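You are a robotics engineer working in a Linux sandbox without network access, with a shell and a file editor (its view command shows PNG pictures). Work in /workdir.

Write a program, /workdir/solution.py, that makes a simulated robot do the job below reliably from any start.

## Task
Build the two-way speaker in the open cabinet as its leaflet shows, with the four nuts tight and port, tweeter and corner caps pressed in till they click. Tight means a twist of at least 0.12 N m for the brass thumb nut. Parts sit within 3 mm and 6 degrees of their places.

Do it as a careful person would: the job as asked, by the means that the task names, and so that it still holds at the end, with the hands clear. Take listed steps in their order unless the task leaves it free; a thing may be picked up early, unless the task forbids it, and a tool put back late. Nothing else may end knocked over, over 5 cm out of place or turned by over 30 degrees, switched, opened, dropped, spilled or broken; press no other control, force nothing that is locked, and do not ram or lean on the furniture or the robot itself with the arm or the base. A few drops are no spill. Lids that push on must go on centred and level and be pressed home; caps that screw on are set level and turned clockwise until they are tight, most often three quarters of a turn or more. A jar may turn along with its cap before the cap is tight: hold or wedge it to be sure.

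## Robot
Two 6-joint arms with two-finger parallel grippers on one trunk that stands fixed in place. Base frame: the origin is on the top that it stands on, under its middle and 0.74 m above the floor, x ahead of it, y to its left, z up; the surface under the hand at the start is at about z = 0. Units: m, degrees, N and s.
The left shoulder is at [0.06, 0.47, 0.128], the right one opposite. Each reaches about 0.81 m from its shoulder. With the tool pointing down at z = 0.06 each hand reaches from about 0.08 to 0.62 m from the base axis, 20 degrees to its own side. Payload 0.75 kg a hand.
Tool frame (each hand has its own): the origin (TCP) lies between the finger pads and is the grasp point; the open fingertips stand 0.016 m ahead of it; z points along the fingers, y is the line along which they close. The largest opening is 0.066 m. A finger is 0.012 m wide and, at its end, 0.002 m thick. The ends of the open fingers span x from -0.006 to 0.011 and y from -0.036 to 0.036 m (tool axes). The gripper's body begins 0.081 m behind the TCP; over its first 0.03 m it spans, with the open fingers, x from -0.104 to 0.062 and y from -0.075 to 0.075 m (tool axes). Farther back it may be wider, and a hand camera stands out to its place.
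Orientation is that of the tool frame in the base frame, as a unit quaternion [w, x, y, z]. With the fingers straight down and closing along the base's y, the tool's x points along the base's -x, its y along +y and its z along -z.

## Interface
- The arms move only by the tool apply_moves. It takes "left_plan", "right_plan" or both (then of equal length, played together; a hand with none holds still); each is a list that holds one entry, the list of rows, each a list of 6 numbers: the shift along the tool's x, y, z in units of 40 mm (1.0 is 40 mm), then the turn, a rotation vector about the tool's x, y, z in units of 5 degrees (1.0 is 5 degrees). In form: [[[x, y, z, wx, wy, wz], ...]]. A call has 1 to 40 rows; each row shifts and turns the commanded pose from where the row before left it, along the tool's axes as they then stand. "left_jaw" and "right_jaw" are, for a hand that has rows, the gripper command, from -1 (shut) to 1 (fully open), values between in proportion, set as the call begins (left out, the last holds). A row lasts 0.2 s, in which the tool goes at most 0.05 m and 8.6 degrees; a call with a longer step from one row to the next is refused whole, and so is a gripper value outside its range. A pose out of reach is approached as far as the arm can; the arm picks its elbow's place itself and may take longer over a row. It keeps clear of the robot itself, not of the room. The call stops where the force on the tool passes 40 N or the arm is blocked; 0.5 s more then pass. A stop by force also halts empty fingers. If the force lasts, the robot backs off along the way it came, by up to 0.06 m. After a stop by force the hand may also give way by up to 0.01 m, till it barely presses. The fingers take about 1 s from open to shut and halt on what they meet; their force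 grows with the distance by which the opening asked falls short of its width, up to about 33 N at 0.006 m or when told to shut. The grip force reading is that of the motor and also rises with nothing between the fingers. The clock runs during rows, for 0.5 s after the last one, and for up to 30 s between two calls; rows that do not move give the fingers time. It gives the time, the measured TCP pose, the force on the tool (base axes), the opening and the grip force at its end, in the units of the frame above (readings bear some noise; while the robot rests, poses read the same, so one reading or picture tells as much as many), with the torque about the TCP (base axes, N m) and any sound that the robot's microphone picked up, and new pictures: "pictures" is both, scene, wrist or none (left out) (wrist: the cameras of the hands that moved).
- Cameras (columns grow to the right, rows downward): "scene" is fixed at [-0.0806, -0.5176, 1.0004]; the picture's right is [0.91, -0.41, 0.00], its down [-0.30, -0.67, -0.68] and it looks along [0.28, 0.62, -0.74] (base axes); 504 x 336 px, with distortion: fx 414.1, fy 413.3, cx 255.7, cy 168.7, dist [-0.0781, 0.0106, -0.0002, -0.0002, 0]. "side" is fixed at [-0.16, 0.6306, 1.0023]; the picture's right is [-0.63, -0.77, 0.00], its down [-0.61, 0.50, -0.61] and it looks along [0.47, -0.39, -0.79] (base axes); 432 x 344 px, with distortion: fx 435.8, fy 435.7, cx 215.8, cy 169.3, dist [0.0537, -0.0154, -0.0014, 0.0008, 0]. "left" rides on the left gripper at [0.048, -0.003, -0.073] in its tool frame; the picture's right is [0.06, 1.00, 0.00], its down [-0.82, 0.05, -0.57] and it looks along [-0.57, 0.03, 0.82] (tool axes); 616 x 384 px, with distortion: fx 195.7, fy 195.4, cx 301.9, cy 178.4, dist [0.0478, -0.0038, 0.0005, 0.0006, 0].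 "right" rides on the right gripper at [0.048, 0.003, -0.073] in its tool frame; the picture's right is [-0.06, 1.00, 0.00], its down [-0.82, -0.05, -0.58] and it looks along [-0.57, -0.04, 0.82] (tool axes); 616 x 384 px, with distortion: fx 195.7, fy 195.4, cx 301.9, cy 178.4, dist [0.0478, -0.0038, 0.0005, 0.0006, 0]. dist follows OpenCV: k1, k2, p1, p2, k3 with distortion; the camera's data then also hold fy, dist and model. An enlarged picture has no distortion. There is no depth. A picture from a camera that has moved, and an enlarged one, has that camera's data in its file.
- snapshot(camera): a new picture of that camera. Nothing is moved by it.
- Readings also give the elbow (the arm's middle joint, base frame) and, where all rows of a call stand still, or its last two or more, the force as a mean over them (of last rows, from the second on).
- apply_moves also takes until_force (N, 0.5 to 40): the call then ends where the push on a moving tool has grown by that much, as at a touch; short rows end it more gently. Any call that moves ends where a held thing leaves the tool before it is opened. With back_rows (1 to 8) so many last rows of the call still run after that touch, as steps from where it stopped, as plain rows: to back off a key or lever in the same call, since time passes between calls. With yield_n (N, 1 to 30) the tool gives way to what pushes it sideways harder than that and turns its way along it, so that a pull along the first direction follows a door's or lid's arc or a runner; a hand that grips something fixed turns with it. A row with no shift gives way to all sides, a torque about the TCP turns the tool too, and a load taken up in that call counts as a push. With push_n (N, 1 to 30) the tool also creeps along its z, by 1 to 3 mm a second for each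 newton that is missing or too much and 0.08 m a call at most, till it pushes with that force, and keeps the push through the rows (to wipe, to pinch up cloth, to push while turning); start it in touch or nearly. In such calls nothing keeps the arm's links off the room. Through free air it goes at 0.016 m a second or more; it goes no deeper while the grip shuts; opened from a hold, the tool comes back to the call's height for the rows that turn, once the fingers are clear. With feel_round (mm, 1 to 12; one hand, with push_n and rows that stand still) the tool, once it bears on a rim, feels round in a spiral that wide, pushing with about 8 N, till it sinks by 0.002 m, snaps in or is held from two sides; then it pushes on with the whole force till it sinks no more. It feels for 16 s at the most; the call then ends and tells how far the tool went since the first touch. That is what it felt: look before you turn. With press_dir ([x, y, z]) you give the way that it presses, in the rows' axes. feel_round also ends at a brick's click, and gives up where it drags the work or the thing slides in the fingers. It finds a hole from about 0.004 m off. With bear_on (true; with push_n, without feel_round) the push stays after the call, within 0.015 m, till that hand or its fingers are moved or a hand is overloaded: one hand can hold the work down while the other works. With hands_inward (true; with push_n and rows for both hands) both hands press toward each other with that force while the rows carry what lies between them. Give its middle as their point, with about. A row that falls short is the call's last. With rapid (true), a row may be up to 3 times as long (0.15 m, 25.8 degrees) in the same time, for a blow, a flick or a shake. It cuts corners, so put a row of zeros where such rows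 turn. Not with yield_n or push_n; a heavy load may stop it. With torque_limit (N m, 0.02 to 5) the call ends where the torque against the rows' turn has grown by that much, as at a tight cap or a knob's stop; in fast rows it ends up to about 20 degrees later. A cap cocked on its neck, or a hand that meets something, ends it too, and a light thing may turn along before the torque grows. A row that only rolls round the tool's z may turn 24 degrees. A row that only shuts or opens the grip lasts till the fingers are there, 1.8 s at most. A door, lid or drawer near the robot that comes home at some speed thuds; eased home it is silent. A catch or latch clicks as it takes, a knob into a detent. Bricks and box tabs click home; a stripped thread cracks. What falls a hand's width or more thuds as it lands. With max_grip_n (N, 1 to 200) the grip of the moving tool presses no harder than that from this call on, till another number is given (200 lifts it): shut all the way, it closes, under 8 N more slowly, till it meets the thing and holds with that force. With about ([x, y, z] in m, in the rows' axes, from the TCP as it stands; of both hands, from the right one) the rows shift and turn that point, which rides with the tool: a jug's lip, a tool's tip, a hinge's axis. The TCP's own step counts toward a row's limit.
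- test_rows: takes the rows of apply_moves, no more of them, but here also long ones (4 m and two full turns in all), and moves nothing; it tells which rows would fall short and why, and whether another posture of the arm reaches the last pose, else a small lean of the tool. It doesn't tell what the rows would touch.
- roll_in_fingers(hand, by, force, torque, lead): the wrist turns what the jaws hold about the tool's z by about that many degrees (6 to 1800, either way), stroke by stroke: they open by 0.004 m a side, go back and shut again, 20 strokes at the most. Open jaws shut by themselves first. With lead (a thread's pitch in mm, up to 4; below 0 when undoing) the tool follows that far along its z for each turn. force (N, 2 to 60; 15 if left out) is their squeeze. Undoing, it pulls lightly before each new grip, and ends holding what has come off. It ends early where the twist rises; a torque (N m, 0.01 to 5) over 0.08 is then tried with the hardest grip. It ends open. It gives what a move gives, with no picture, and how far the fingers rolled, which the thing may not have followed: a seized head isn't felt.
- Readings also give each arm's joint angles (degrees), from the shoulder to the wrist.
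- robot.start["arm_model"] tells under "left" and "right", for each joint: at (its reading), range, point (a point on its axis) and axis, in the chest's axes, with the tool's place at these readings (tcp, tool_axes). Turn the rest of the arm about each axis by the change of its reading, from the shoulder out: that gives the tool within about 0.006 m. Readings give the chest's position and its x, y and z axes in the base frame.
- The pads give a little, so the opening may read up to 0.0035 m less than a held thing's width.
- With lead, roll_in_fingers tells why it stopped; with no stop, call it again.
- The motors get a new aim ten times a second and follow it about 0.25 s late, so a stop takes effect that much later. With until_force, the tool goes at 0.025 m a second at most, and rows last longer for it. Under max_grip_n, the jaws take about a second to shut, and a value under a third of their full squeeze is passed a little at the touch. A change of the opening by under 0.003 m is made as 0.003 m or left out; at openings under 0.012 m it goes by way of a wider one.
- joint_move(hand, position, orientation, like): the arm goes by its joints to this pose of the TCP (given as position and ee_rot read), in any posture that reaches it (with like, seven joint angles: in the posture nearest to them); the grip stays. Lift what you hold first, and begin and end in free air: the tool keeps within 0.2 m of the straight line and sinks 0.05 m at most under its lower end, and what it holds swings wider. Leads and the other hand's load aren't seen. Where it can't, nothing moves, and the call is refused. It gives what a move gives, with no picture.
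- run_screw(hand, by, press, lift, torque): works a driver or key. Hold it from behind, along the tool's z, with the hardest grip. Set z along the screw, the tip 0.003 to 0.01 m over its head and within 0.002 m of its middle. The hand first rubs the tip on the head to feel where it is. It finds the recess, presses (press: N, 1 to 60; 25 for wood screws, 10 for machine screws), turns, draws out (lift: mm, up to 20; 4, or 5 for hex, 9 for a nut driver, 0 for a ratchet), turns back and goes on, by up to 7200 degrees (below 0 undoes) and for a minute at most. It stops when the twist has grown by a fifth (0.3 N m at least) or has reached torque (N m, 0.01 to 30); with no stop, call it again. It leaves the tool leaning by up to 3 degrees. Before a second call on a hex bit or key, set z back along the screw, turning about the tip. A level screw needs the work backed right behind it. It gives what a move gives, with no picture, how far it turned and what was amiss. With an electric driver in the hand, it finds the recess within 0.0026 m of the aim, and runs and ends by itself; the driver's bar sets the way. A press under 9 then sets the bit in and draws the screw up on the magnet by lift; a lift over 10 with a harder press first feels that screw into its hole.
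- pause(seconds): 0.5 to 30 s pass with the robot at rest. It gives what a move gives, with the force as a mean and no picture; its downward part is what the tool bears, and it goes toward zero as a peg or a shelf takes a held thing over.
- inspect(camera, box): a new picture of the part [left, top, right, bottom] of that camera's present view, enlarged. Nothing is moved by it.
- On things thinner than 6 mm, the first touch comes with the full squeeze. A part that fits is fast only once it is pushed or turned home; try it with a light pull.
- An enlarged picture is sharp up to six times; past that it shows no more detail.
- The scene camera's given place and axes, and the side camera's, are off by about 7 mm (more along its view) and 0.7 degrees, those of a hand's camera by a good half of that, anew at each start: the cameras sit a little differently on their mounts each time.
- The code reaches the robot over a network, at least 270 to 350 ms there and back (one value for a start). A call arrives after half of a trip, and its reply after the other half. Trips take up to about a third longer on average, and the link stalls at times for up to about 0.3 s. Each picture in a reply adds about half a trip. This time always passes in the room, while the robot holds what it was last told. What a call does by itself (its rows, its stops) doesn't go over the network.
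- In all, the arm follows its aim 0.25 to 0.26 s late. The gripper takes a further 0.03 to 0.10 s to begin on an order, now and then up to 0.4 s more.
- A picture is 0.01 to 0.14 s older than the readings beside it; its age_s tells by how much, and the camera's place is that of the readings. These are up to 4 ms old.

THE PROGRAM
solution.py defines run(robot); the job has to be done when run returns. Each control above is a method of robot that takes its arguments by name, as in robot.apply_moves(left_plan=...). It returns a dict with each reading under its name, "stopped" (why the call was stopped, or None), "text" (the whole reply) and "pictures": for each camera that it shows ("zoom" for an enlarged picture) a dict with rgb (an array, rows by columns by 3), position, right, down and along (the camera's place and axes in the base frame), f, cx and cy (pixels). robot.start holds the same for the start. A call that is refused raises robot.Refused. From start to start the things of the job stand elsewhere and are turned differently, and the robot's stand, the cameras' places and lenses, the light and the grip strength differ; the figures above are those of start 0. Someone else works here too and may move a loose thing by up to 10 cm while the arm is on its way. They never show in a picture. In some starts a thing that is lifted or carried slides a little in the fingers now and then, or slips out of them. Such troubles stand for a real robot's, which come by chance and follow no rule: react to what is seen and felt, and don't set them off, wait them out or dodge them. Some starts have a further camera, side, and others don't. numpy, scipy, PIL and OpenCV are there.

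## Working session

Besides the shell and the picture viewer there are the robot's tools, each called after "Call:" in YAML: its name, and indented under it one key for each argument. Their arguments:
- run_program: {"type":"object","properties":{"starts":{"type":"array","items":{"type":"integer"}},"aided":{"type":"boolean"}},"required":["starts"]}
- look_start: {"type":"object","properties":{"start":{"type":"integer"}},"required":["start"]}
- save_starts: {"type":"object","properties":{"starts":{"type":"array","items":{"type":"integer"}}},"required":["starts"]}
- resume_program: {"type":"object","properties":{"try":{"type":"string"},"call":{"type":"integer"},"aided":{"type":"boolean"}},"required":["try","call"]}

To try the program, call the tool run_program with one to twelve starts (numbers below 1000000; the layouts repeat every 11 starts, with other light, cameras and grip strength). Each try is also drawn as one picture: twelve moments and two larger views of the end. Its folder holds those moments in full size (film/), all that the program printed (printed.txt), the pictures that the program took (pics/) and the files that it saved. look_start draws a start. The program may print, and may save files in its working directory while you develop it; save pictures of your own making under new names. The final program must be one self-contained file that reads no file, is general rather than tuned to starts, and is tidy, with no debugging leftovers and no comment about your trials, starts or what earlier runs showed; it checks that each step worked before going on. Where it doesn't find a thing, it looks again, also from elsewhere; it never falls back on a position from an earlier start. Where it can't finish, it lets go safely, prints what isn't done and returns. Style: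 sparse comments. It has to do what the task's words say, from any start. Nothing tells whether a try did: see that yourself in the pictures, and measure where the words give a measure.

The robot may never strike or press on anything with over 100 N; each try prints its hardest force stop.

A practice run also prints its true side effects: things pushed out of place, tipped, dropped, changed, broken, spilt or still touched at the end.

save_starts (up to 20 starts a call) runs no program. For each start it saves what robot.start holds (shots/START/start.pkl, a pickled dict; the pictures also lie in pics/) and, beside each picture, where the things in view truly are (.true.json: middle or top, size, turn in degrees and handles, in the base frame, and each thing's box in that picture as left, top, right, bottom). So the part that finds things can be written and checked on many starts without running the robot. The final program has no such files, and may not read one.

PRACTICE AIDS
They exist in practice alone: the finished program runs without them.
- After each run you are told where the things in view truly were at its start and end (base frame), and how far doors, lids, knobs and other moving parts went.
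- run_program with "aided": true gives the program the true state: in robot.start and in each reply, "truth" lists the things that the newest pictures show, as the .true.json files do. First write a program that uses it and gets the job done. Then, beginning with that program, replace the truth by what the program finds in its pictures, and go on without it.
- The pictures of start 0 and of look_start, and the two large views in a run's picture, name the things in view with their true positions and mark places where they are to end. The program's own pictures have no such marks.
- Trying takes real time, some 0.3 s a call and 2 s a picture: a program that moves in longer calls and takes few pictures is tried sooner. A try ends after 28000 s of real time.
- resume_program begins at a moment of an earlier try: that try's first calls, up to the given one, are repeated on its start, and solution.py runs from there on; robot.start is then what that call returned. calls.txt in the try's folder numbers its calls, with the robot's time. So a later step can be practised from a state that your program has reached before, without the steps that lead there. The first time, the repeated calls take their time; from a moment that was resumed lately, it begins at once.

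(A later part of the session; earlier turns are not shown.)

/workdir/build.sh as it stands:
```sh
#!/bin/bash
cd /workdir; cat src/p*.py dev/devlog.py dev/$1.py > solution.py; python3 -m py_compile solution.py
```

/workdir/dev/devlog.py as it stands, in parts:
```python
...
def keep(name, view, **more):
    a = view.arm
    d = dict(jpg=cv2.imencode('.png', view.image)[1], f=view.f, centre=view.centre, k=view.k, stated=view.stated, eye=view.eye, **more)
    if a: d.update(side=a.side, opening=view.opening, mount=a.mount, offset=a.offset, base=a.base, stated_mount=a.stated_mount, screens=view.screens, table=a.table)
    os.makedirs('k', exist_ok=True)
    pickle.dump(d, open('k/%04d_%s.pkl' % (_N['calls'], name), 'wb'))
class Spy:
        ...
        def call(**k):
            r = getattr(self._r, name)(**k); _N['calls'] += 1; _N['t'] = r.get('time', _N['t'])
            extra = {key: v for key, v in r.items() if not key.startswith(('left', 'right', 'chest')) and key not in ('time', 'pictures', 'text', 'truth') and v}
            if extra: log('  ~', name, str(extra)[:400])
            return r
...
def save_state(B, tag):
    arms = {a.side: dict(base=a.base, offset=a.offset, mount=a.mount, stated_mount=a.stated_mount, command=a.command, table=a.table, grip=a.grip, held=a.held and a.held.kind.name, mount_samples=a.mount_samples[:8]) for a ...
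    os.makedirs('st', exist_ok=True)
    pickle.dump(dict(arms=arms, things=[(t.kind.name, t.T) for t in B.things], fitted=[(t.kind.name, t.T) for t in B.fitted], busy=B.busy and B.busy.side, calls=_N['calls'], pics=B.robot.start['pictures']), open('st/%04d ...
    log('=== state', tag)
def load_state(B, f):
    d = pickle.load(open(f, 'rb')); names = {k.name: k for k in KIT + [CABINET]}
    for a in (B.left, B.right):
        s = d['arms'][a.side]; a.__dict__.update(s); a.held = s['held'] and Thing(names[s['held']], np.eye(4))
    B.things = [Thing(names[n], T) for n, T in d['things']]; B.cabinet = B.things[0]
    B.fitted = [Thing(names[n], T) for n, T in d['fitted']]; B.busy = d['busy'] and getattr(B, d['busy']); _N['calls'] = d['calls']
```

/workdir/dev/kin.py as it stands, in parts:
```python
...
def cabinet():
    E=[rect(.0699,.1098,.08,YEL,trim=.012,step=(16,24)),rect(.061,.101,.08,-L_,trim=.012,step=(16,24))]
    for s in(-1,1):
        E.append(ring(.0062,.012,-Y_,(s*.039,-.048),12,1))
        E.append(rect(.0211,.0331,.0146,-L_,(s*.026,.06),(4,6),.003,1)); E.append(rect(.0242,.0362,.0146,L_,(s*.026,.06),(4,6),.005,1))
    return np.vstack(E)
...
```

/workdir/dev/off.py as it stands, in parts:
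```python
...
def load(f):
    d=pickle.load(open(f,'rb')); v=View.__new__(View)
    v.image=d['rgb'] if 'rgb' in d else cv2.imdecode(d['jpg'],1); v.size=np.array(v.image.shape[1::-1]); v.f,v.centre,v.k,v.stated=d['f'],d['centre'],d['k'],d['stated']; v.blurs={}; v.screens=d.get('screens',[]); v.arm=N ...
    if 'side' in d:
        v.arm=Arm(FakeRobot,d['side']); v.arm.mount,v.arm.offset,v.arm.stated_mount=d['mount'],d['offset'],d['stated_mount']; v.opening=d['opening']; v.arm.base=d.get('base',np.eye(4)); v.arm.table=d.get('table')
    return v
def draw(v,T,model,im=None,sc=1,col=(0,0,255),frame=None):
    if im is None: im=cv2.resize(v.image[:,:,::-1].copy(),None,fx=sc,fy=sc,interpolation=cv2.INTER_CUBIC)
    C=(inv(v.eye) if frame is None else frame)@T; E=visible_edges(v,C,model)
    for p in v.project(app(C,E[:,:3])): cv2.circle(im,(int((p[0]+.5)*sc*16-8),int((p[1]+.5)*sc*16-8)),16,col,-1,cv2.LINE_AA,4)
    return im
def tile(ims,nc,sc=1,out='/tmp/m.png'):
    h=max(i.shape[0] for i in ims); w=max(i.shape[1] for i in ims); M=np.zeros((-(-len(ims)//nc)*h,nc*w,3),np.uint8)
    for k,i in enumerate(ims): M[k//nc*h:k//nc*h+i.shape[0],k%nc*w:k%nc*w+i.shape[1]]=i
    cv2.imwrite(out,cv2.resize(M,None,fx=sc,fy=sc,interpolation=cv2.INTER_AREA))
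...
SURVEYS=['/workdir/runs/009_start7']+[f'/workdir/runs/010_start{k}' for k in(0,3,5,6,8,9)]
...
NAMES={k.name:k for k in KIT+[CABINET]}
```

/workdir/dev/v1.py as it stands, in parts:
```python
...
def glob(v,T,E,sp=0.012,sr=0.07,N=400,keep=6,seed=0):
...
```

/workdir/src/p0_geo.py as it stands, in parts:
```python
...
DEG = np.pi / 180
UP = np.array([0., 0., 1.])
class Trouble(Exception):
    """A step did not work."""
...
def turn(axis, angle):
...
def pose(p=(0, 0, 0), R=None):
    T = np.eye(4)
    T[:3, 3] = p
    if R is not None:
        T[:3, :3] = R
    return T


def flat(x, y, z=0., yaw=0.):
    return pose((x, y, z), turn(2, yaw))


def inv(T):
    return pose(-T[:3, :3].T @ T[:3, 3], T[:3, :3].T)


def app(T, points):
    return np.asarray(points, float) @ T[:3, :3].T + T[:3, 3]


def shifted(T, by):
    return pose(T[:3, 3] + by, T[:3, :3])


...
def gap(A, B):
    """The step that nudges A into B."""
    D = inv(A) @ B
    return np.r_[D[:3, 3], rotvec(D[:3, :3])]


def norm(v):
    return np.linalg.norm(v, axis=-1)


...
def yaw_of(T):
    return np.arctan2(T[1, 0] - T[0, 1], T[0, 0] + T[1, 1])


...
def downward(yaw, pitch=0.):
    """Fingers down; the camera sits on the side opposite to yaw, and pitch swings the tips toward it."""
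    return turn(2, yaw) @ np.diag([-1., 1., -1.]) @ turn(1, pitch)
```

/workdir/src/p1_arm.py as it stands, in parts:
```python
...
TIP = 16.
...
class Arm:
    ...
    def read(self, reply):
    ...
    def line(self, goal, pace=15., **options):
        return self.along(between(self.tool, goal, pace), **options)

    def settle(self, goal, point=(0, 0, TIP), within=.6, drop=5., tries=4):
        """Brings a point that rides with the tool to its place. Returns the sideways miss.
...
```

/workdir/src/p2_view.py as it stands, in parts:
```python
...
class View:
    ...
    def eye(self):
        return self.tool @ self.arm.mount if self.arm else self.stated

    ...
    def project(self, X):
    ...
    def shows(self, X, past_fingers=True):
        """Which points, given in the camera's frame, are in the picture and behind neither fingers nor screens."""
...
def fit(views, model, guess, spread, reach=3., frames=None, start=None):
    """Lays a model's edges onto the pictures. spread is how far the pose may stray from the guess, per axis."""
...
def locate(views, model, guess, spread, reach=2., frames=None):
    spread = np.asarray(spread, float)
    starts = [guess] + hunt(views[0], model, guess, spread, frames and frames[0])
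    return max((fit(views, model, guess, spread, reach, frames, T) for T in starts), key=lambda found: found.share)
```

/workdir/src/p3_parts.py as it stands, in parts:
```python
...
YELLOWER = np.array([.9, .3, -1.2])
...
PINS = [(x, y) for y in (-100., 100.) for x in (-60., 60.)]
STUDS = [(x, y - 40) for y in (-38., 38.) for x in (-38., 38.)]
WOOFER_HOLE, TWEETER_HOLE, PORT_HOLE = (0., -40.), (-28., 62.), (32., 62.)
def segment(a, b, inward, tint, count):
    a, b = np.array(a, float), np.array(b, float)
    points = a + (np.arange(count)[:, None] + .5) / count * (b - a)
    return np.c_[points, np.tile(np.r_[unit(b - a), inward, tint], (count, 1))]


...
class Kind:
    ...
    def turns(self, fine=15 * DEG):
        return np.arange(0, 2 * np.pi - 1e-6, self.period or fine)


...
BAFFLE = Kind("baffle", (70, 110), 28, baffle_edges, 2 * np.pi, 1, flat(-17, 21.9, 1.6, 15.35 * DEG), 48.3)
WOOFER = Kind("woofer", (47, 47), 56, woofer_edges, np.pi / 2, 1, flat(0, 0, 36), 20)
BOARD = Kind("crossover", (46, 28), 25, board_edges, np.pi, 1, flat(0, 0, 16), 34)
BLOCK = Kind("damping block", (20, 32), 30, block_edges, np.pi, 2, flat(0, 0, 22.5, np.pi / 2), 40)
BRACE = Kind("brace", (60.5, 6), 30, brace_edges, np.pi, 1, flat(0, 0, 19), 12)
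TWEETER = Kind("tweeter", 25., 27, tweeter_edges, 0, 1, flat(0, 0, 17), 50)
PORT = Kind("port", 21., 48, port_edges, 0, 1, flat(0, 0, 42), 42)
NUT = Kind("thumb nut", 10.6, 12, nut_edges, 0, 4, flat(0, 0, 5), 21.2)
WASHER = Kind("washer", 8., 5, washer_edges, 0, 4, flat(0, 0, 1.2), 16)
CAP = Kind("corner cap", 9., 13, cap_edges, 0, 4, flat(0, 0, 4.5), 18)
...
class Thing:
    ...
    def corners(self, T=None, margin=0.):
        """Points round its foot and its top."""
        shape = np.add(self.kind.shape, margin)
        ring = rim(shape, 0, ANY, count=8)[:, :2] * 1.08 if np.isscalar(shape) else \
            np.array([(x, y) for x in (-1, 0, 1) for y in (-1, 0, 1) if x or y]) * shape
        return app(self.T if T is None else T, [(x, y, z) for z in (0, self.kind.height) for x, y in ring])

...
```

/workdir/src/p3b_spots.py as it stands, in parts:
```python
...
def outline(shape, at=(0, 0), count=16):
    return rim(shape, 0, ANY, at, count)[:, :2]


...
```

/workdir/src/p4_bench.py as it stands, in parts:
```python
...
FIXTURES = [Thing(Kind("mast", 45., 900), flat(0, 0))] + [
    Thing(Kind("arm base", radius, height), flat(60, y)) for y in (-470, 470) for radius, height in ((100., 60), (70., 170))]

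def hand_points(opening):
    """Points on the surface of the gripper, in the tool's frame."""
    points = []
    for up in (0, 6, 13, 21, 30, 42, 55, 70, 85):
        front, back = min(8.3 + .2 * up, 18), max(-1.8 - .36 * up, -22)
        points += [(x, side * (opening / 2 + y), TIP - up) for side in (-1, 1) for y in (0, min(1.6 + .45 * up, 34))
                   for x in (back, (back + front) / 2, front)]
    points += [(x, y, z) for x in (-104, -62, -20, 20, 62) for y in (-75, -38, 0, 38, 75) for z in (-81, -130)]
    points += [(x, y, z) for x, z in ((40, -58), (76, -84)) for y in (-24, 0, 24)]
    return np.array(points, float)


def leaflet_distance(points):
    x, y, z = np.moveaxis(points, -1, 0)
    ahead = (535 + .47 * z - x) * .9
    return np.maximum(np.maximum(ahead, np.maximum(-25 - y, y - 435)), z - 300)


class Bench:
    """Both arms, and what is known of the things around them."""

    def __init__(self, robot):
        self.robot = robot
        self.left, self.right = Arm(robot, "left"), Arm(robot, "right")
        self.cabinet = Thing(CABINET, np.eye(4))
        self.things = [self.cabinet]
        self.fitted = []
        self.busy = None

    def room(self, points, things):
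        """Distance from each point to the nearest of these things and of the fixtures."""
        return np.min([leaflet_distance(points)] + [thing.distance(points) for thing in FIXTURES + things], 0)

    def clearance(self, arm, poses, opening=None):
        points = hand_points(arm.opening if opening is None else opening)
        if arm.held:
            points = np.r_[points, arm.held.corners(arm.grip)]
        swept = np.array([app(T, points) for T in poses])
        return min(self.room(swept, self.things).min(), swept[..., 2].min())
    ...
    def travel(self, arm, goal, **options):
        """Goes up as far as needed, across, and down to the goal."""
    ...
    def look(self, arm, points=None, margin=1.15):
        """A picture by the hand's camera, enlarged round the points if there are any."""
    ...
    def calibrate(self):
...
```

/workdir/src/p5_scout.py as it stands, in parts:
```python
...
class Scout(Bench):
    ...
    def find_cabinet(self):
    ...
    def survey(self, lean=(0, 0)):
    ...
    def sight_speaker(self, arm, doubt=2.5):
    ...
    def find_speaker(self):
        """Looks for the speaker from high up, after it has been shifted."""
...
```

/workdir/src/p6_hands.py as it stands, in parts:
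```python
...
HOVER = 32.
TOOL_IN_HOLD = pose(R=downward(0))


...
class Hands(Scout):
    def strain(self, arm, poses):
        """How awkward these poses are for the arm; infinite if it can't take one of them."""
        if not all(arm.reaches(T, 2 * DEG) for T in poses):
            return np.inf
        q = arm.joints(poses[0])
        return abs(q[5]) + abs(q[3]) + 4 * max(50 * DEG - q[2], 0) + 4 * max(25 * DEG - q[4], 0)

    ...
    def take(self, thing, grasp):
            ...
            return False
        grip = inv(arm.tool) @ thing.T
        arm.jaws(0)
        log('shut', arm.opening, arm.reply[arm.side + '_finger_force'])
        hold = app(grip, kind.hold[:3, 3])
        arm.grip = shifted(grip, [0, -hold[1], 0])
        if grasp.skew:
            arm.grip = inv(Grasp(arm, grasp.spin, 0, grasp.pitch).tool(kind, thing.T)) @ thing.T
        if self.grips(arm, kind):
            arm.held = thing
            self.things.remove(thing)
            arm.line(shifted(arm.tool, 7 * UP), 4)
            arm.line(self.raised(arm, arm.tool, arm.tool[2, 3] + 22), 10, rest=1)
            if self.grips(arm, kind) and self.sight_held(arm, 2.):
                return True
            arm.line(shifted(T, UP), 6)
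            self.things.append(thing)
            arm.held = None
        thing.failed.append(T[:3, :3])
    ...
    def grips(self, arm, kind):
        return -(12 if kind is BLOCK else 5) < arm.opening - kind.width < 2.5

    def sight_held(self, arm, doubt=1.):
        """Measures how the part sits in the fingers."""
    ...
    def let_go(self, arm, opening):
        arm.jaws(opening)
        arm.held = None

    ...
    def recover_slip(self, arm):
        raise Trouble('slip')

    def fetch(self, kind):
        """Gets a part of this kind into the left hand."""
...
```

```bash
cd /workdir && cat > /tmp/a.py <<'E'
exec(open('/workdir/dev/off.py').read())
ims=[]
for f in sorted(glob.glob('/workdir/runs/013_start0/k/*hand.pkl')):
    v=load(f); im=(255*(v.image[:,:,::-1]/255.)**.55).astype(np.uint8); im=cv2.resize(im,None,fx=1.5,fy=1.5,interpolation=cv2.INTER_CUBIC)
    C=inv(v.eye)@v.d['tool']; print(v.image.shape,'px/mm',1.5*v.f[0]/C[2,3])
    ax=0 if len(ims)==0 else 1
    for z in(16,-81,-111,-160):
        for u in((-104,-40,0,62) if ax==0 else(-75,0,75)):
            P=np.zeros(3);P[2]=z;P[ax]=u; p=v.project(app(C,P))*1.5; cv2.circle(im,(int(p[0]),int(p[1])),2,(0,0,255),-1)
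    ims.append(im)
tile(ims,2,1)
E
python3 /tmp/a.py
```

```text
(332, 504, 3) px/mm 2.0000567144703036
(332, 504, 3) px/mm 1.993423493429002
(332, 504, 3) px/mm 2.0009514512293056
```

View /tmp/m.png

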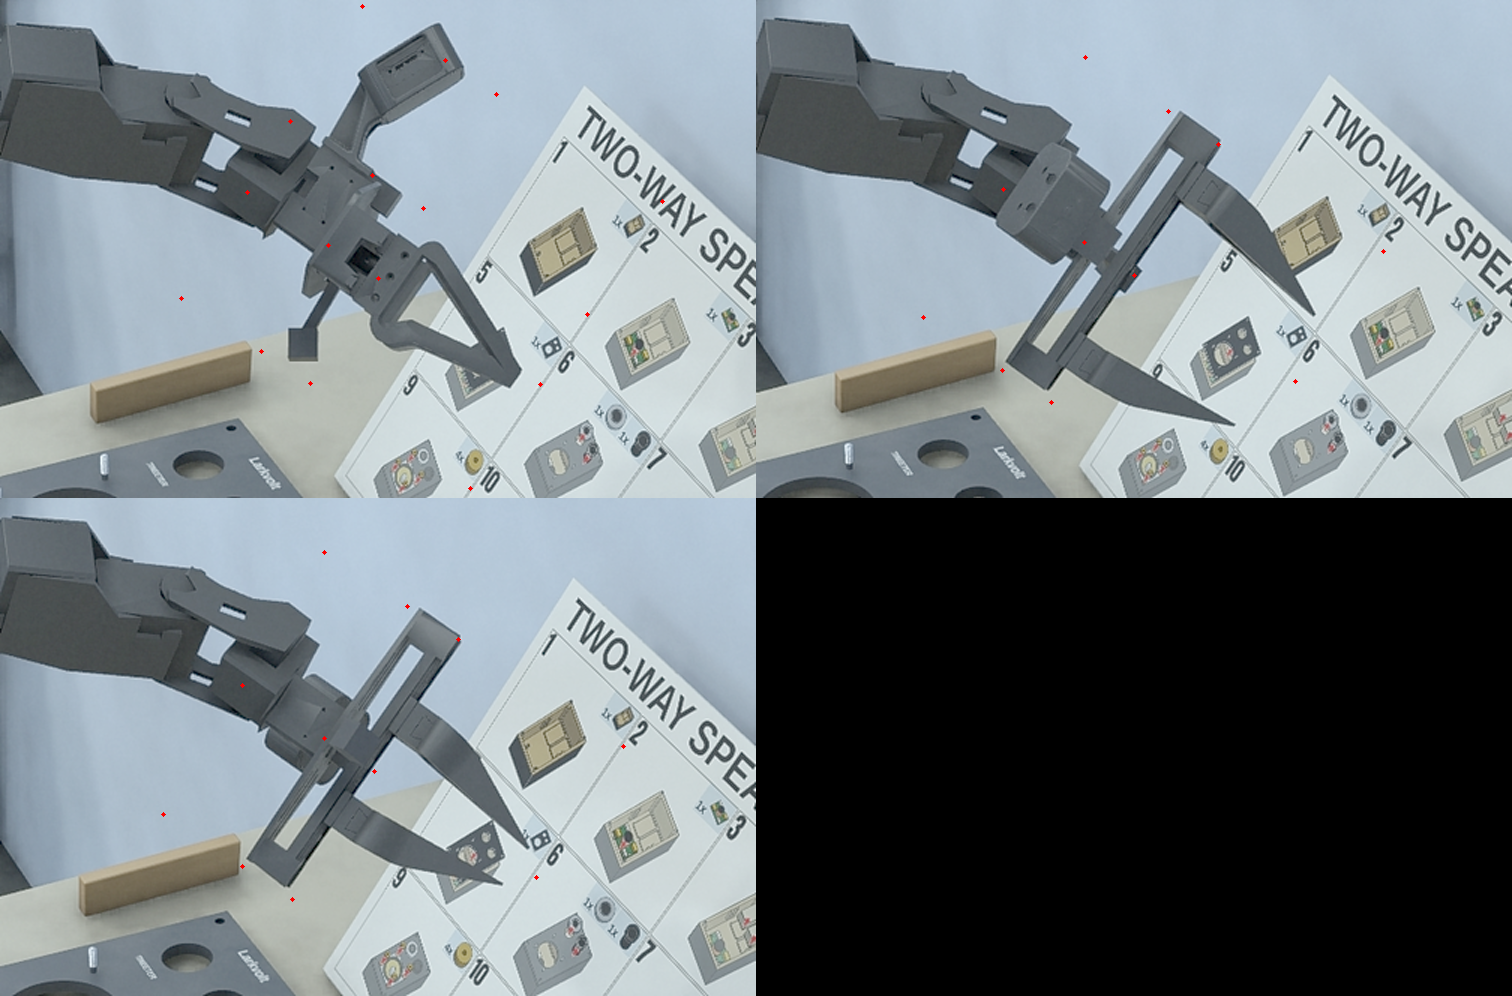

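```bash
cd /workdir && python3 - <<'E'
s=open('src/p4_bench.py').read()
i=s.index('def hand_points'); j=s.index('class Bench:')
s=s[:i]+'''def hand_points(opening):
    """Points on the surface of the gripper, in the tool's frame: fingers, rail, cameras and wrist."""
    points = []
    for up in (0, 6, 13, 21, 30, 42, 55, 68, 82):
        front, back = min(8.3 + .2 * up, 20), max(-1.8 - .45 * up, -31)
        points += [(x, side * (opening / 2 + y), TIP - up) for side in (-1, 1) for y in (0, min(1.6 + .46 * up, 28))
                   for x in (back, (back + front) / 2, front)]
    points += [(x, y, z) for x in (-22, 22) for y in (-80, -54, -27, 0, 27, 54, 80) for z in (-78, -102)]
    points += [(x, y, z) for x, z in ((-42, -83), (-62, -100), (-83, -91), (-104, -82), (-116, -107)) for y in (-22, 0, 22)]
    points += [(x, y, z) for x, z in ((42, -72), (53, -62), (66, -74)) for y in (-13, 13)]
    points += [(x, y, z) for x, y in outline(42., count=8) for z in (-130, -170, -215)]
    return np.array(points, float)


class Leaflet:
    """The tent card behind the cabinet. T is the middle of its front edge."""
    LEAN = 29 * DEG

    def __init__(self):
        self.T, self.half = flat(530, 240), 280.

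    def distance(self, points):
        x, y, z = np.moveaxis(app(inv(self.T), points), -1, 0)
        beyond = np.stack([z * np.sin(self.LEAN) - x * np.cos(self.LEAN), abs(y) - self.half, z - 285])
        return norm(np.moveaxis(np.maximum(beyond, 0), 0, -1)) + np.minimum(beyond.max(0), 0)

    def find(self, views):
        slope = turn(1, self.LEAN) @ UP
        edges = np.vstack([segment((0, -205, 1), (0, 205, 1), slope, -YELLOWER, 60)] +
                          [segment((0, y, 1), (0, y, 1) + 150 * slope, (0, -np.sign(y), 0), -YELLOWER, 25) for y in (-210, 210)])
        found = max((fit(views, lambda eye: edges, flat(x, y), [20, 20, .5, .002, .01, .03], 14)
                     for x in (535, 560) for y in range(150, 330, 20)), key=lambda found: found.count)
        log('leaflet', found.share, found.count, found.T[:3, 3], yaw_of(found.T) / DEG)
        if found.share > .5:
            self.T, self.half = found.T, 211.


'''+s[j:]
s=s.replace('''        return np.min([leaflet_distance(points)] + [thing.distance(points) for thing in FIXTURES + things], 0)''','''        return np.min([thing.distance(points) for thing in [self.leaflet] + FIXTURES + things], 0)''')
s=s.replace('''        self.things = [self.cabinet]
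''','''        self.things, self.leaflet = [self.cabinet], Leaflet()
''')
open('src/p4_bench.py','w').write(s)
s=open('src/p5_scout.py').read()
s=s.replace('''        self.things = [self.cabinet]
''','''        self.leaflet.find([view for view in views if view.shows(app(inv(view.eye), [(550, y, 0) for y in range(0, 500, 50)])).any()])
        self.things = [self.cabinet]
''')
open('src/p5_scout.py','w').write(s)
s=open('dev/devlog.py').read()
s=s.replace("dict(arms=arms,","dict(arms=arms, leaflet=B.leaflet.__dict__,").replace("    B.things = [Thing(names","    B.leaflet.__dict__.update(d['leaflet']); B.things = [Thing(names")
open('dev/devlog.py','w').write(s)
E
cat > /tmp/a.py <<'E'
exec(open('/workdir/dev/off.py').read())
log=print
out={}
for d in SURVEYS:
    views=[load(f'{d}/s{k}.pkl') for k in range(4,11)]; t0=time.time()
    L=Leaflet(); L.find([view for view in views if view.shows(app(inv(view.eye), [(550, y, 0) for y in range(0, 500, 50)])).any()]); print(d[-6:],time.time()-t0)
E
python3 /tmp/a.py
```

```text
leaflet 0.8023952095808383 134 [537.22 193.53   0.67] -0.19970466906215553
start7 0.2713348865509033
leaflet 0.7295081967213115 89 [536.68 292.78   0.75] 0.2235564492267019
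start0 0.16086053848266602
leaflet 0.4108527131782946 53 [533.14 203.52   0.04] -1.6981971702540044
start3 0.16286706924438477
leaflet 0.4666666666666667 56 [557.37 188.69   0.03] 0.7444887661063773
start5 0.15168070793151855
leaflet 0.5573770491803278 68 [556.39 180.24   0.  ] -0.1392397858992821
start6 0.18902993202209473
leaflet 0.44537815126050423 53 [552.28 216.05   0.14] -0.47003568272337176
start8 0.1680443286895752
leaflet 0.5655737704918032 69 [551.19 214.41   0.69] -2.739838177403052
start9 0.17198801040649414
```

```bash
cd /workdir && sed -i 's/\[20, 20, .5, .002, .01, .03\], 14/[20, 20, .5, .002, .04, .03], 14/; s/if found.share > .5:\n            self.T/XX/' src/p4_bench.py && python3 - <<'E'
s=open('src/p4_bench.py').read()
s=s.replace("        if found.share > .5:\n            self.T, self.half","        if found.share > .35:\n            self.T, self.half")
open('src/p4_bench.py','w').write(s)
s=open('src/p6_hands.py').read()
s=s.replace('''        if self.grips(arm, kind):
            arm.held = thing
''','''        if not kind.period:
            arm.grip = arm.grip @ flat(0, 0, 0, grasp.spin)
        if self.grips(arm, kind):
            arm.held = thing
''').replace("TOOL_IN_HOLD = pose(R=downward(0))\n","")
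open('src/p6_hands.py','w').write(s)
E
cat > src/p7_build.py <<'E'

# ---------------------------------------------------------------- the job

class Seat:
    """A part's place in the cabinet's frame, and the height above it at which the part starts to go in."""

    def __init__(self, kind, T, entry, lean=0.):
        self.kind, self.T, self.entry, self.lean = kind, T, entry, lean


def across(x, y):
    """The yaw at which the fingers close at right angles to this direction."""
    return np.arctan2(y, x)


SEATS = ([Seat(BOARD, flat(0, -48, 12), 8.5)] +
         [Seat(BLOCK, flat(26 * side, 60, 8.5), 6.1, -7 * side * DEG) for side in (-1, 1)] +
         [Seat(BRACE, flat(0, 12, 8.5), 70), Seat(BAFFLE, flat(0, 0, 80), 17),
          Seat(TWEETER, flat(*TWEETER_HOLE, 72.5), 15.5), Seat(PORT, flat(*PORT_HOLE, 48), 40),
          Seat(WOOFER, flat(*WOOFER_HOLE, 46), 20)] +
         [Seat(WASHER, flat(x, y, 91, across(x, y + 40)), 17) for x, y in STUDS] +
         [Seat(NUT, flat(x, y, 96, across(x, y + 40)), 12) for x, y in STUDS] +
         [Seat(CAP, flat(x, y, 88, across(np.sign(x), np.sign(y))), 9) for x, y in PINS])


class Builder(Hands):
    def aim(self, seat, spin, height):
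        """The left hand's pose that holds the part this high above its seat."""
        lean = pose(UP * np.max(seat.kind.shape[:1]) * abs(np.sin(seat.lean)), turn(1, seat.lean)) if seat.lean else np.eye(4)
        return self.cabinet.T @ shifted(seat.T, height * UP) @ lean @ flat(0, 0, 0, spin) @ inv(self.left.grip)

    def best_spin(self, seat, heights):
        def cost(spin):
            poses = [self.aim(seat, spin, height) for height in heights]
            camera = app(inv(self.cabinet.T) @ poses[0], (50, 0, 0))
            return self.strain(self.left, poses) + .5 * norm(camera[:2]) / 100

        spin = min(seat.kind.turns(np.pi), key=cost)
        if cost(spin) == np.inf:
            raise Trouble(f"the place of the {seat.kind.name} is out of reach")
        return spin

    def lower(self, seat, spin, height, pace):
        """Lowers the part, which may touch. Returns how far above that height it stays."""
        arm, goal = self.left, self.aim(seat, spin, height)
        arm.line(goal, pace, rest=1, free=False)
        miss = (inv(self.cabinet.T) @ arm.tool @ arm.grip - inv(self.cabinet.T) @ goal @ arm.grip)[:3, 3]
        log('lower', height, miss, arm.reply['left_ft_force'], arm.opening)
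        return miss[2]

    def line_up(self):
        """Looks at the part in the hand and at the speaker under it."""
        arm = self.left
        if not (self.grips(arm, arm.held.kind) and self.sight_held(arm)):
            self.recover_slip(arm)
            return False
        if not self.sight_speaker(arm):
            self.find_speaker()
            return False
        return True

    def offer(self, seat):
        """Brings the held part over its seat and starts it in. Returns its spin, or None."""
        arm = self.left
        above = max(self.cabinet.kind.height + 10 - seat.T[2, 3], seat.entry + 10)
        spin = self.best_spin(seat, (0, above))
        self.travel(arm, self.aim(seat, spin, above))
        if not self.line_up():
            return None
        if above > seat.entry + 25:
            arm.line(self.aim(seat, spin, above - 4), 4)
            arm.line(self.aim(seat, spin, seat.entry + 10), 9, rest=1)
            if not self.line_up():
                return None
        for attempt in range(4):
            miss = arm.settle(self.aim(seat, spin, seat.entry + 1), arm.grip[:3, 3], .5)
            log('settled', miss)
            if self.lower(seat, spin, seat.entry - 5, 1.) < 2.5:
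                return spin
            arm.line(self.aim(seat, spin, seat.entry + 4), 3, rest=1)
            if not self.line_up():
                return None
        raise Trouble(f"the {seat.kind.name} would not go in")

    def inspect_seat(self, seat, spin):
        """Where the part has come to lie, in the cabinet's frame."""
        arm = self.left
        if not self.sight_speaker(arm):
            return None
        guess = seat.T @ flat(0, 0, 0, spin)
        view = self.look(arm, Thing(seat.kind, self.cabinet.T @ guess).corners(margin=5), 1)
        found = locate([view], seat.kind.edges, self.cabinet.T @ guess, [1.5, 1.5, 3, .04, .04, .03 if seat.kind.period else .001])
        T = inv(self.cabinet.T) @ found.T
        keep('seat', view, T=found.T, kind=seat.kind.name, cab=self.cabinet.T)
        log('seat', seat.kind.name, found.share, found.count, gap(guess, T)[:3], gap(guess, T)[3:] / DEG)
        return T
E
cat > dev/e8.py <<'E'
def run(robot):
    try: main(Spy(robot))
    except Exception: log(traceback.format_exc()); print('EXC')
def main(robot):
    B=Builder(robot); a=B.left
    B.find_cabinet(); B.calibrate(); B.survey(); save_state(B,'survey')
    for seat in SEATS[:5]:
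        spin=None
        while spin is None:
            if not a.held: B.fetch(seat.kind)
            spin=B.offer(seat)
        h=seat.entry-5
        while h>-3:
            h=max(h-7,-3)
            if B.lower(seat,spin,h,2.5)>2.5: break
        th=a.held; B.let_go(a,a.opening+(5 if seat.kind is BLOCK else 8))
        a.line(shifted(a.tool,UP*HOVER),8,rest=1)
        T=B.inspect_seat(seat,spin); B.fitted.append(Thing(seat.kind,seat.T@flat(0,0,0,spin))); save_state(B,seat.kind.name.split()[-1])
E
./build.sh e8
```

```text
(no output)
```

Call:
run_program:
  starts: [0,7]

```text
start 0: the program ran to its end; ended at 410 s after 212 calls; force stops 0; side effects: bx baffle is still touched; picture: runs/014_start0/film.png
truly, at the start (base frame, m): open speaker cabinet middle [0.378, 0.306, 0.049], turned -92.0 degrees; crossover board middle [0.084, 0.141, 0.013], turned 17.0 degrees; wooden brace middle [0.478, 0.625, 0.015], turned -180.0 degrees; damping block middle [0.257, 0.179, 0.015], turned 60.0 degrees; damping block middle [0.483, 0.115, 0.015], turned -120.0 degrees; speaker baffle middle [0.395, 0.513, 0.022], turned -92.0 degrees; square woofer middle [0.373, 0.147, 0.028], turned -95.0 degrees; orange washer middle [0.178, 0.181, 0.003], turned -175.0 degrees; orange washer middle [0.283, -0.08, 0.003], turned -157.0 degrees; orange washer middle [0.177, 0.016, 0.003], turned -62.0 degrees; orange washer middle [0.168, 0.132, 0.003], turned 95.0 degrees; port tube middle [0.363, 0.009, 0.024], turned 180.0 degrees; dome tweeter middle [0.344, -0.078, 0.014], turned 179.0 degrees; brass thumb nut middle [0.312, -0.002, 0.006], turned 174.0 degrees; grey corner cap middle [0.203, 0.334, 0.007], turned -37.0 degrees; brass thumb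 nut middle [0.226, 0.079, 0.006], turned -62.0 degrees
truly, at the end (base frame, m): open speaker cabinet middle [0.379, 0.305, 0.049], turned -92.0 degrees; crossover board middle [0.332, 0.306, 0.026], turned 88.0 degrees; wooden brace middle [0.392, 0.304, 0.063], turned 88.0 degrees; damping block middle [0.439, 0.33, 0.024], turned -92.0 degrees; damping block middle [0.438, 0.279, 0.024], turned -92.0 degrees; speaker baffle middle [0.41, 0.363, 0.26], turned 108.0 degrees; square woofer middle [0.373, 0.147, 0.028], turned -95.0 degrees; orange washer middle [0.178, 0.181, 0.003], turned -175.0 degrees; orange washer middle [0.283, -0.08, 0.003], turned -157.0 degrees; orange washer middle [0.177, 0.016, 0.003], turned -62.0 degrees; orange washer middle [0.168, 0.132, 0.003], turned 95.0 degrees; port tube middle [0.363, 0.009, 0.024], turned 180.0 degrees; dome tweeter middle [0.344, -0.078, 0.014], turned 179.0 degrees; brass thumb nut middle [0.312, -0.002, 0.006], turned 174.0 degrees; grey corner cap middle [0.203, 0.334, 0.007], turned -37.0 degrees; brass thumb nut middle [0.226, 0.079, 0.006], turned -62.0 degrees
EXC

start 7: the program ran to its end; ended at 502 s after 249 calls; force stops 0; side effects: none; picture: runs/014_start7/film.png
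truly, at the start (base frame, m): open speaker cabinet middle [0.335, 0.198, 0.049], turned -89.0 degrees; crossover board middle [0.108, 0.225, 0.013], turned -178.0 degrees; wooden brace middle [0.448, 0.514, 0.015], turned -135.0 degrees; damping block middle [0.65, -0.077, 0.015], turned 93.0 degrees; damping block middle [0.441, -0.107, 0.015], turned -91.0 degrees; speaker baffle middle [0.336, 0.366, 0.026], turned -94.0 degrees; square woofer middle [0.248, 0.034, 0.028], turned 82.0 degrees; orange washer middle [0.093, 0.004, 0.003], turned -88.0 degrees; orange washer middle [0.423, -0.053, 0.003], turned -139.0 degrees; orange washer middle [0.486, 0.099, 0.003], turned 165.0 degrees; orange washer middle [0.151, 0.115, 0.003], turned 144.0 degrees; port tube middle [0.357, -0.113, 0.024], turned -92.0 degrees; dome tweeter middle [0.439, 0.018, 0.014], turned -104.0 degrees; brass thumb nut middle [0.559, -0.126, 0.006], turned 18.0 degrees; grey corner cap middle [0.119, 0.305, 0.007], turned -10.0 degrees; brass thumb nut middle [0.5, -0.023, 0.006], turned 180.0 degrees
truly, at the end (base frame, m): open speaker cabinet middle [0.335, 0.197, 0.049], turned -89.0 degrees; crossover board middle [0.287, 0.196, 0.026], turned 91.0 degrees; wooden brace middle [0.347, 0.197, 0.063], turned 91.0 degrees; damping block middle [0.395, 0.173, 0.024], turned -89.0 degrees; damping block middle [0.394, 0.225, 0.024], turned -89.0 degrees; speaker baffle middle [0.33, 0.351, 0.026], turned -93.0 degrees; square woofer middle [0.248, 0.034, 0.028], turned 82.0 degrees; orange washer middle [0.093, 0.004, 0.003], turned -88.0 degrees; orange washer middle [0.423, -0.053, 0.003], turned -139.0 degrees; orange washer middle [0.486, 0.099, 0.003], turned 165.0 degrees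; orange washer middle [0.151, 0.115, 0.003], turned 144.0 degrees; port tube middle [0.357, -0.113, 0.024], turned -92.0 degrees; dome tweeter middle [0.439, 0.018, 0.014], turned -104.0 degrees; brass thumb nut middle [0.559, -0.126, 0.006], turned 18.0 degrees; grey corner cap middle [0.119, 0.305, 0.007], turned -10.0 degrees; brass thumb nut middle [0.5, -0.023, 0.006], turned 180.0 degrees
EXC
```

```bash
cd /workdir
grep -v '^\[[0-9]* [0-9]*s\] \(cal\|adj\)' runs/014_start0/log.txt | cut -c1-170; echo; tail -42 runs/014_start7/log.txt | cut -c1-170
```

```text
[57 128s] leaflet 0.83 124 [536.56 293.72   1.  ] 0.16
[57 128s] identify baffle [(2.31, array([388., 514.]))]
[57 128s] identify woofer [(2.43, array([367., 149.]))]
[57 128s] identify crossover [(2.92, array([ 78., 141.]))]
[57 128s] identify damping block [(2.99, array([478., 117.])), (2.79, array([251., 181.]))]
[57 128s] identify brace [(2.78, array([470., 629.]))]
[57 128s] identify tweeter [(2.81, array([338., -77.]))]
[57 128s] identify port [(2.7, array([358.,  12.]))]
[57 128s] identify thumb nut [(2.83, array([465.,  42.])), (2.8, array([272., 110.])), (2.79, array([221.,  81.])), (2.76, array([307.,  -1.]))]
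[57 128s] identify washer [(3.0, array([278., -79.])), (2.91, array([173., 182.])), (2.83, array([162., 133.])), (2.77, array([173.,  17.]))]
[57 128s] identify corner cap [(2.84, array([216., 479.])), (2.84, array([142., 309.])), (2.84, array([231., 282.])), (2.82, array([196., 335.]))]
[57 128s] === state survey
[59 148s] sight crossover 0.94 108 [-0.55 -0.33  0.34]
[63 155s] take crossover left spin 180.0 pitch 0.0 room 44.48 miss 0.16 high -1.03
[64 156s] shut 32.8 33.2
[67 159s] held crossover 0.88 74 [ 0.32 -0.27  0.29] [-0.15 -0.11 -0.09]
[69 165s] held crossover 0.83 70 [0.04 0.04 0.1 ] [ 0.12 -0.07 -0.11]
[70 165s] speaker 0.95 83 [ 0.53  0.26 -0.15] [ 0.11 -0.01 -0.02]
[73 171s] held crossover 0.7 59 [-0.08  0.11 -0.02] [0.24 0.13 0.09]
[74 171s] speaker 0.91 71 [-0.05 -0.01 -0.06] [ 0.13 -0.12  0.08]
[80 181s] settled 0.44
[81 184s] lower 3.5 [ 0.22 -0.16  0.39] [1.0, -1.1, 1.8] 32.8
[82 185s] lower -3 [0.74 0.6  4.61] [-1.3, 1.3, 14.7] 32.6
[85 189s] speaker 0.68 76 [-0.14  0.06  0.25] [-0.03  0.   -0.04]
[86 189s] seat crossover 0.77 88 [-0.76 -0.49  1.55] [ 0.34 -0.21 -0.22]
[86 189s] === state crossover
[88 198s] sight damping block 0.87 66 [-0.17 -0.27  0.26]
[92 205s] take damping block left spin 0.0 pitch 0.0 room 7.8 miss 0.49 high -0.21
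[93 207s] shut 38.8 33.0
[96 210s] held damping block 0.87 54 [-0.36  0.91 -0.06] [0.84 0.54 0.1 ]
[99 221s] held damping block 0.95 59 [ 0.18 -0.42  0.34] [-0.68 -0.39 -0.14]
[100 221s] speaker 0.94 62 [-0.32 -0.33 -0.16] [-0.09  0.07  0.08]
[103 226s] held damping block 1.0 62 [-0.   -0.04  0.09] [-0.06 -0.04  0.09]
[104 226s] speaker 0.92 48 [-0.43  0.16  0.12] [ 0.    0.02 -0.09]
[116 246s] settled 1.2
[117 249s] lower 1.1 [-0.02  0.63 -0.34] [1.6, -1.0, 3.0] 38.8
[118 250s] lower -3 [0.14 0.86 3.32] [2.2, -1.3, 11.1] 38.8
[121 254s] speaker 0.59 57 [-0.14  0.18  0.35] [-0.   -0.01  0.1 ]
[122 254s] seat damping block 1.0 76 [0.99 0.04 0.54] [-0.19  0.42 -0.08]
[122 254s] === state block
[124 261s] sight damping block 0.97 74 [ 0.7  -0.34  0.58]
[131 273s] take damping block left spin 180.0 pitch 0.0 room 18.87 miss 0.38 high -0.93
[132 274s] shut 38.8 32.8
[135 277s] held damping block 0.98 61 [ 0.63 -1.05  0.62] [-0.38 -1.23 -0.11]
[137 282s] held damping block 0.97 59 [-0.31 -0.01  0.14] [0.04 0.79 0.07]
[138 282s] speaker 0.89 39 [ 0.23 -0.43 -0.14] [-0.07 -0.02 -0.04]
[141 286s] held damping block 0.98 60 [-0.25  0.03  0.08] [ 0.01  0.64 -0.08]
[142 286s] speaker 1.0 40 [ 0.04  0.14 -0.23] [0.07 0.07 0.19]
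[151 302s] settled 0.66
[152 304s] lower 1.1 [0.66 0.08 1.46] [0.4, -1.2, 3.3] 38.8
[153 306s] lower -3 [1.17 1.13 3.36] [1.4, -0.9, 12.0] 38.8
[156 309s] speaker 0.59 54 [0.3  0.69 0.31] [ 0.04 -0.21 -0.57]
[157 309s] seat damping block 1.0 76 [ 1.03 -0.09  0.24] [0.09 0.6  0.25]
[157 309s] === state block
[159 316s] sight brace 0.76 45 [ 0.3  -0.1   0.66]
[163 323s] take brace left spin 0.0 pitch 0.0 room 24.76 miss 0.9 high -0.06
[164 325s] shut 10.8 33.2
[167 327s] held brace 1.0 47 [0.84 0.28 2.52] [0.16 1.52 0.02]
[169 334s] held brace 0.77 36 [-0.15 -0.04  0.17] [ 0.05 -0.19  0.  ]
[170 334s] speaker 0.78 40 [ 0.46 -0.08 -0.36] [0.03 0.12 0.24]
[173 338s] held brace 0.63 29 [0.   0.04 0.62] [ 0.15 -0.34 -0.04]
[174 338s] speaker 0.74 32 [-0.   -0.    0.13] [ 0.03  0.06 -0.01]
[183 352s] settled 0.64
[184 355s] lower 65 [0.95 1.14 1.95] [0.8, -0.4, 3.4] 10.8
[185 357s] lower 58 [0.97 1.63 1.63] [1.3, -1.0, 3.0] 10.8
[186 358s] lower 51 [1.14 1.6  1.38] [-0.2, 0.8, 4.1] 10.8
[187 360s] lower 44 [1.04 1.84 1.77] [0.0, -0.5, 4.3] 10.8
[188 362s] lower 37 [1.64 2.07 3.87] [-0.2, -2.2, 11.8] 10.8
[191 366s] speaker 0.58 38 [0.17 0.52 0.14] [ 0.05 -0.   -0.15]
[192 366s] seat brace 0.48 29 [-0.   -0.31  0.05] [0.37 0.02 0.27]
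[192 366s] === state brace
[195 378s] sight baffle 0.83 71 [-0.55  0.31  0.07]
[199 386s] take baffle left spin 180.0 pitch 0.0 room 58.38 miss 0.99 high 0.7
[200 388s] shut 48.4 32.7
[203 390s] held baffle 0.94 49 [ 1.75  0.07 -0.03] [0.52 0.82 1.03]
[205 396s] held baffle 0.96 50 [ 0.01 -0.12 -0.06] [0.1  0.02 0.06]
[206 396s] speaker 0.0 0 [0. 0. 0.] [0. 0. 0.]
[208 402s] find speaker 0.0 0 [ 92.38 -87.56   0.35]
[210 405s] find speaker 0.0 0 [ 92.38 -87.56   0.35]
[212 409s] find speaker 0.0 0 [ 92.38 -87.56   0.35]
[212 409s] Traceback (most recent call last):
  File "solution.py", line 1522, in run
    try: main(Spy(robot))
         ~~~~^^^^^^^^^^^^
  File "solution.py", line 1531, in main
    spin=B.offer(seat)
  File "solution.py", line 1457, in offer
    if not self.line_up():
           ~~~~~~~~~~~~^^
  File "solution.py", line 1447, in line_up
    self.find_speaker()
    ~~~~~~~~~~~~~~~~~^^
  File "solution.py", line 1190, in find_speaker
    raise Trouble("the cabinet was lost from sight")
<run_path>.Trouble: the cabinet was lost from sight


[202 423s] lower -3 [ 0.7  -0.03  3.51] [1.5, -0.8, 9.9] 38.9
[205 426s] speaker 0.62 58 [0.53 0.02 0.41] [ 0.09 -0.24 -0.43]
[206 426s] seat damping block 1.0 76 [-0.86 -0.2   0.01] [ 0.16 -0.99  0.21]
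[206 426s] === state block
[208 433s] sight brace 0.7 45 [-0.34 -0.04  0.12]
[212 441s] take brace left spin 0.0 pitch 0.0 room 59.92 miss 0.36 high -0.35
[213 442s] shut 10.8 33.6
[216 445s] held brace 1.0 47 [-0.45  0.28  2.46] [0.35 1.46 0.1 ]
[218 454s] held brace 0.89 42 [-0.3  -0.05 -0.01] [ 0.12 -0.24 -0.13]
[219 454s] speaker 0.81 54 [ 0.52  0.04 -0.24] [-0.04  0.11  0.26]
[222 457s] held brace 0.81 38 [-0.13  0.02  0.14] [ 0.04  0.11 -0.03]
[223 457s] speaker 0.76 42 [-0.09 -0.19 -0.01] [-0.02  0.07 -0.02]
[226 463s] settled 0.25
[227 466s] lower 65 [-0.46  0.78  0.48] [0.2, -0.2, 3.6] 10.8
[228 467s] lower 58 [-0.51  0.59  0.22] [0.9, 0.9, 3.2] 10.8
[229 469s] lower 51 [-0.51  0.23  0.73] [0.3, 1.2, 3.9] 10.8
[230 471s] lower 44 [-0.38  0.28 -0.53] [0.4, 1.4, 4.2] 10.8
[231 473s] lower 37 [0.29 0.66 4.17] [-0.1, 1.1, 18.6] 10.8
[234 476s] speaker 0.64 47 [0.13 0.1  0.07] [-0.09  0.1  -0.01]
[235 476s] seat brace 0.48 31 [-1.96 -0.64  1.02] [ 0.84 -1.79  0.3 ]
[235 476s] === state brace
[237 482s] sight baffle 0.88 94 [-0.4   0.54 -0.58]
[244 494s] take baffle left spin 0.0 pitch 0.0 room 16.86 miss 0.85 high -0.47
[245 496s] shut 49.5 33.3
[248 499s] held baffle 0.88 67 [-0.23 -0.56  0.24] [ 0.19  0.13 -0.3 ]
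[249 502s]   ~ apply_moves {'stopped': 'stopped in row 5 (left hand): the held thing left the tool; the commanded pose is now the measured one', 'stopped in row 5 (left h
[249 502s] Traceback (most recent call last):
  File "solution.py", line 1522, in run
    try: main(Spy(robot))
         ~~~~^^^^^^^^^^^^
  File "solution.py", line 1531, in main
    spin=B.offer(seat)
  File "solution.py", line 1457, in offer
    if not self.line_up():
           ~~~~~~~~~~~~^^
  File "solution.py", line 1444, in line_up
    self.recover_slip(arm)
    ~~~~~~~~~~~~~~~~~^^^^^
  File "solution.py", line 1376, in recover_slip
    raise Trouble('slip')
<run_path>.Trouble: slip
```

```bash
cd /workdir && wc -l src/*.py | tail -12; cat > dev/show.py <<'E'
# usage: show.py run_dir call[,call...] [cols] [scale]   draws kept views with their fits
exec(open('/workdir/dev/off.py').read())
def overlay(f,sc=1):
    v=load(f); d=v.d; nm=os.path.basename(f)[:-4]
    if 'held' in nm: im=draw(v,d['grip'],NAMES[d['kind']].edges,frame=inv(v.arm.mount),sc=sc)
    elif 'speaker' in nm:
        B=Builder(FakeRobot); B.fitted=[Thing(NAMES[n],T) for n,T in d['fitted']]; im=draw(v,d['T'],B.speaker_edges,sc=sc)
    elif 'kind' in d: im=draw(v,d['T'],NAMES[d['kind']].edges,sc=sc)
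    else: im=cv2.resize(v.image[:,:,::-1].copy(),None,fx=sc,fy=sc)
    cv2.putText(im,f.split('/')[-3][4:]+' '+nm,(4,14),0,.5,(0,255,255),1); return im
if __name__=='__main__':
    fs=[]
    for arg in sys.argv[3:]:
        run,calls=arg.split(':'); run=glob.glob(f'/workdir/runs/{run}')[0]
        for c in calls.split(','): fs+=sorted(glob.glob(f'{run}/k/{int(c):04d}_*'))
    tile([overlay(f) for f in fs],int(sys.argv[1]),float(sys.argv[2]))
E
python3 dev/show.py 3 .8 014_start0:195,203,206,167,173,174 014_start7:237,248,216; grep -A1 '^249' runs/014_start7/calls.txt | cut -c1-400; tail -2 runs/014_start7/log.txt | head -1; grep 'held thing' runs/014_start7/log.txt
```

```text
   95 src/p0_geo.py
  176 src/p1_arm.py
  189 src/p2_view.py
  218 src/p3_parts.py
  104 src/p3b_spots.py
  234 src/p4_bench.py
  174 src/p5_scout.py
  199 src/p6_hands.py
   96 src/p7_build.py
 1485 total
249 501.5 s apply_moves
<run_path>.Trouble: slip
[249 502s]   ~ apply_moves {'stopped': 'stopped in row 5 (left hand): the held thing left the tool; the commanded pose is now the measured one', 'stopped in row 5 (left hand)': 'the held thing left the tool; the commanded pose is now the measured one'}
```

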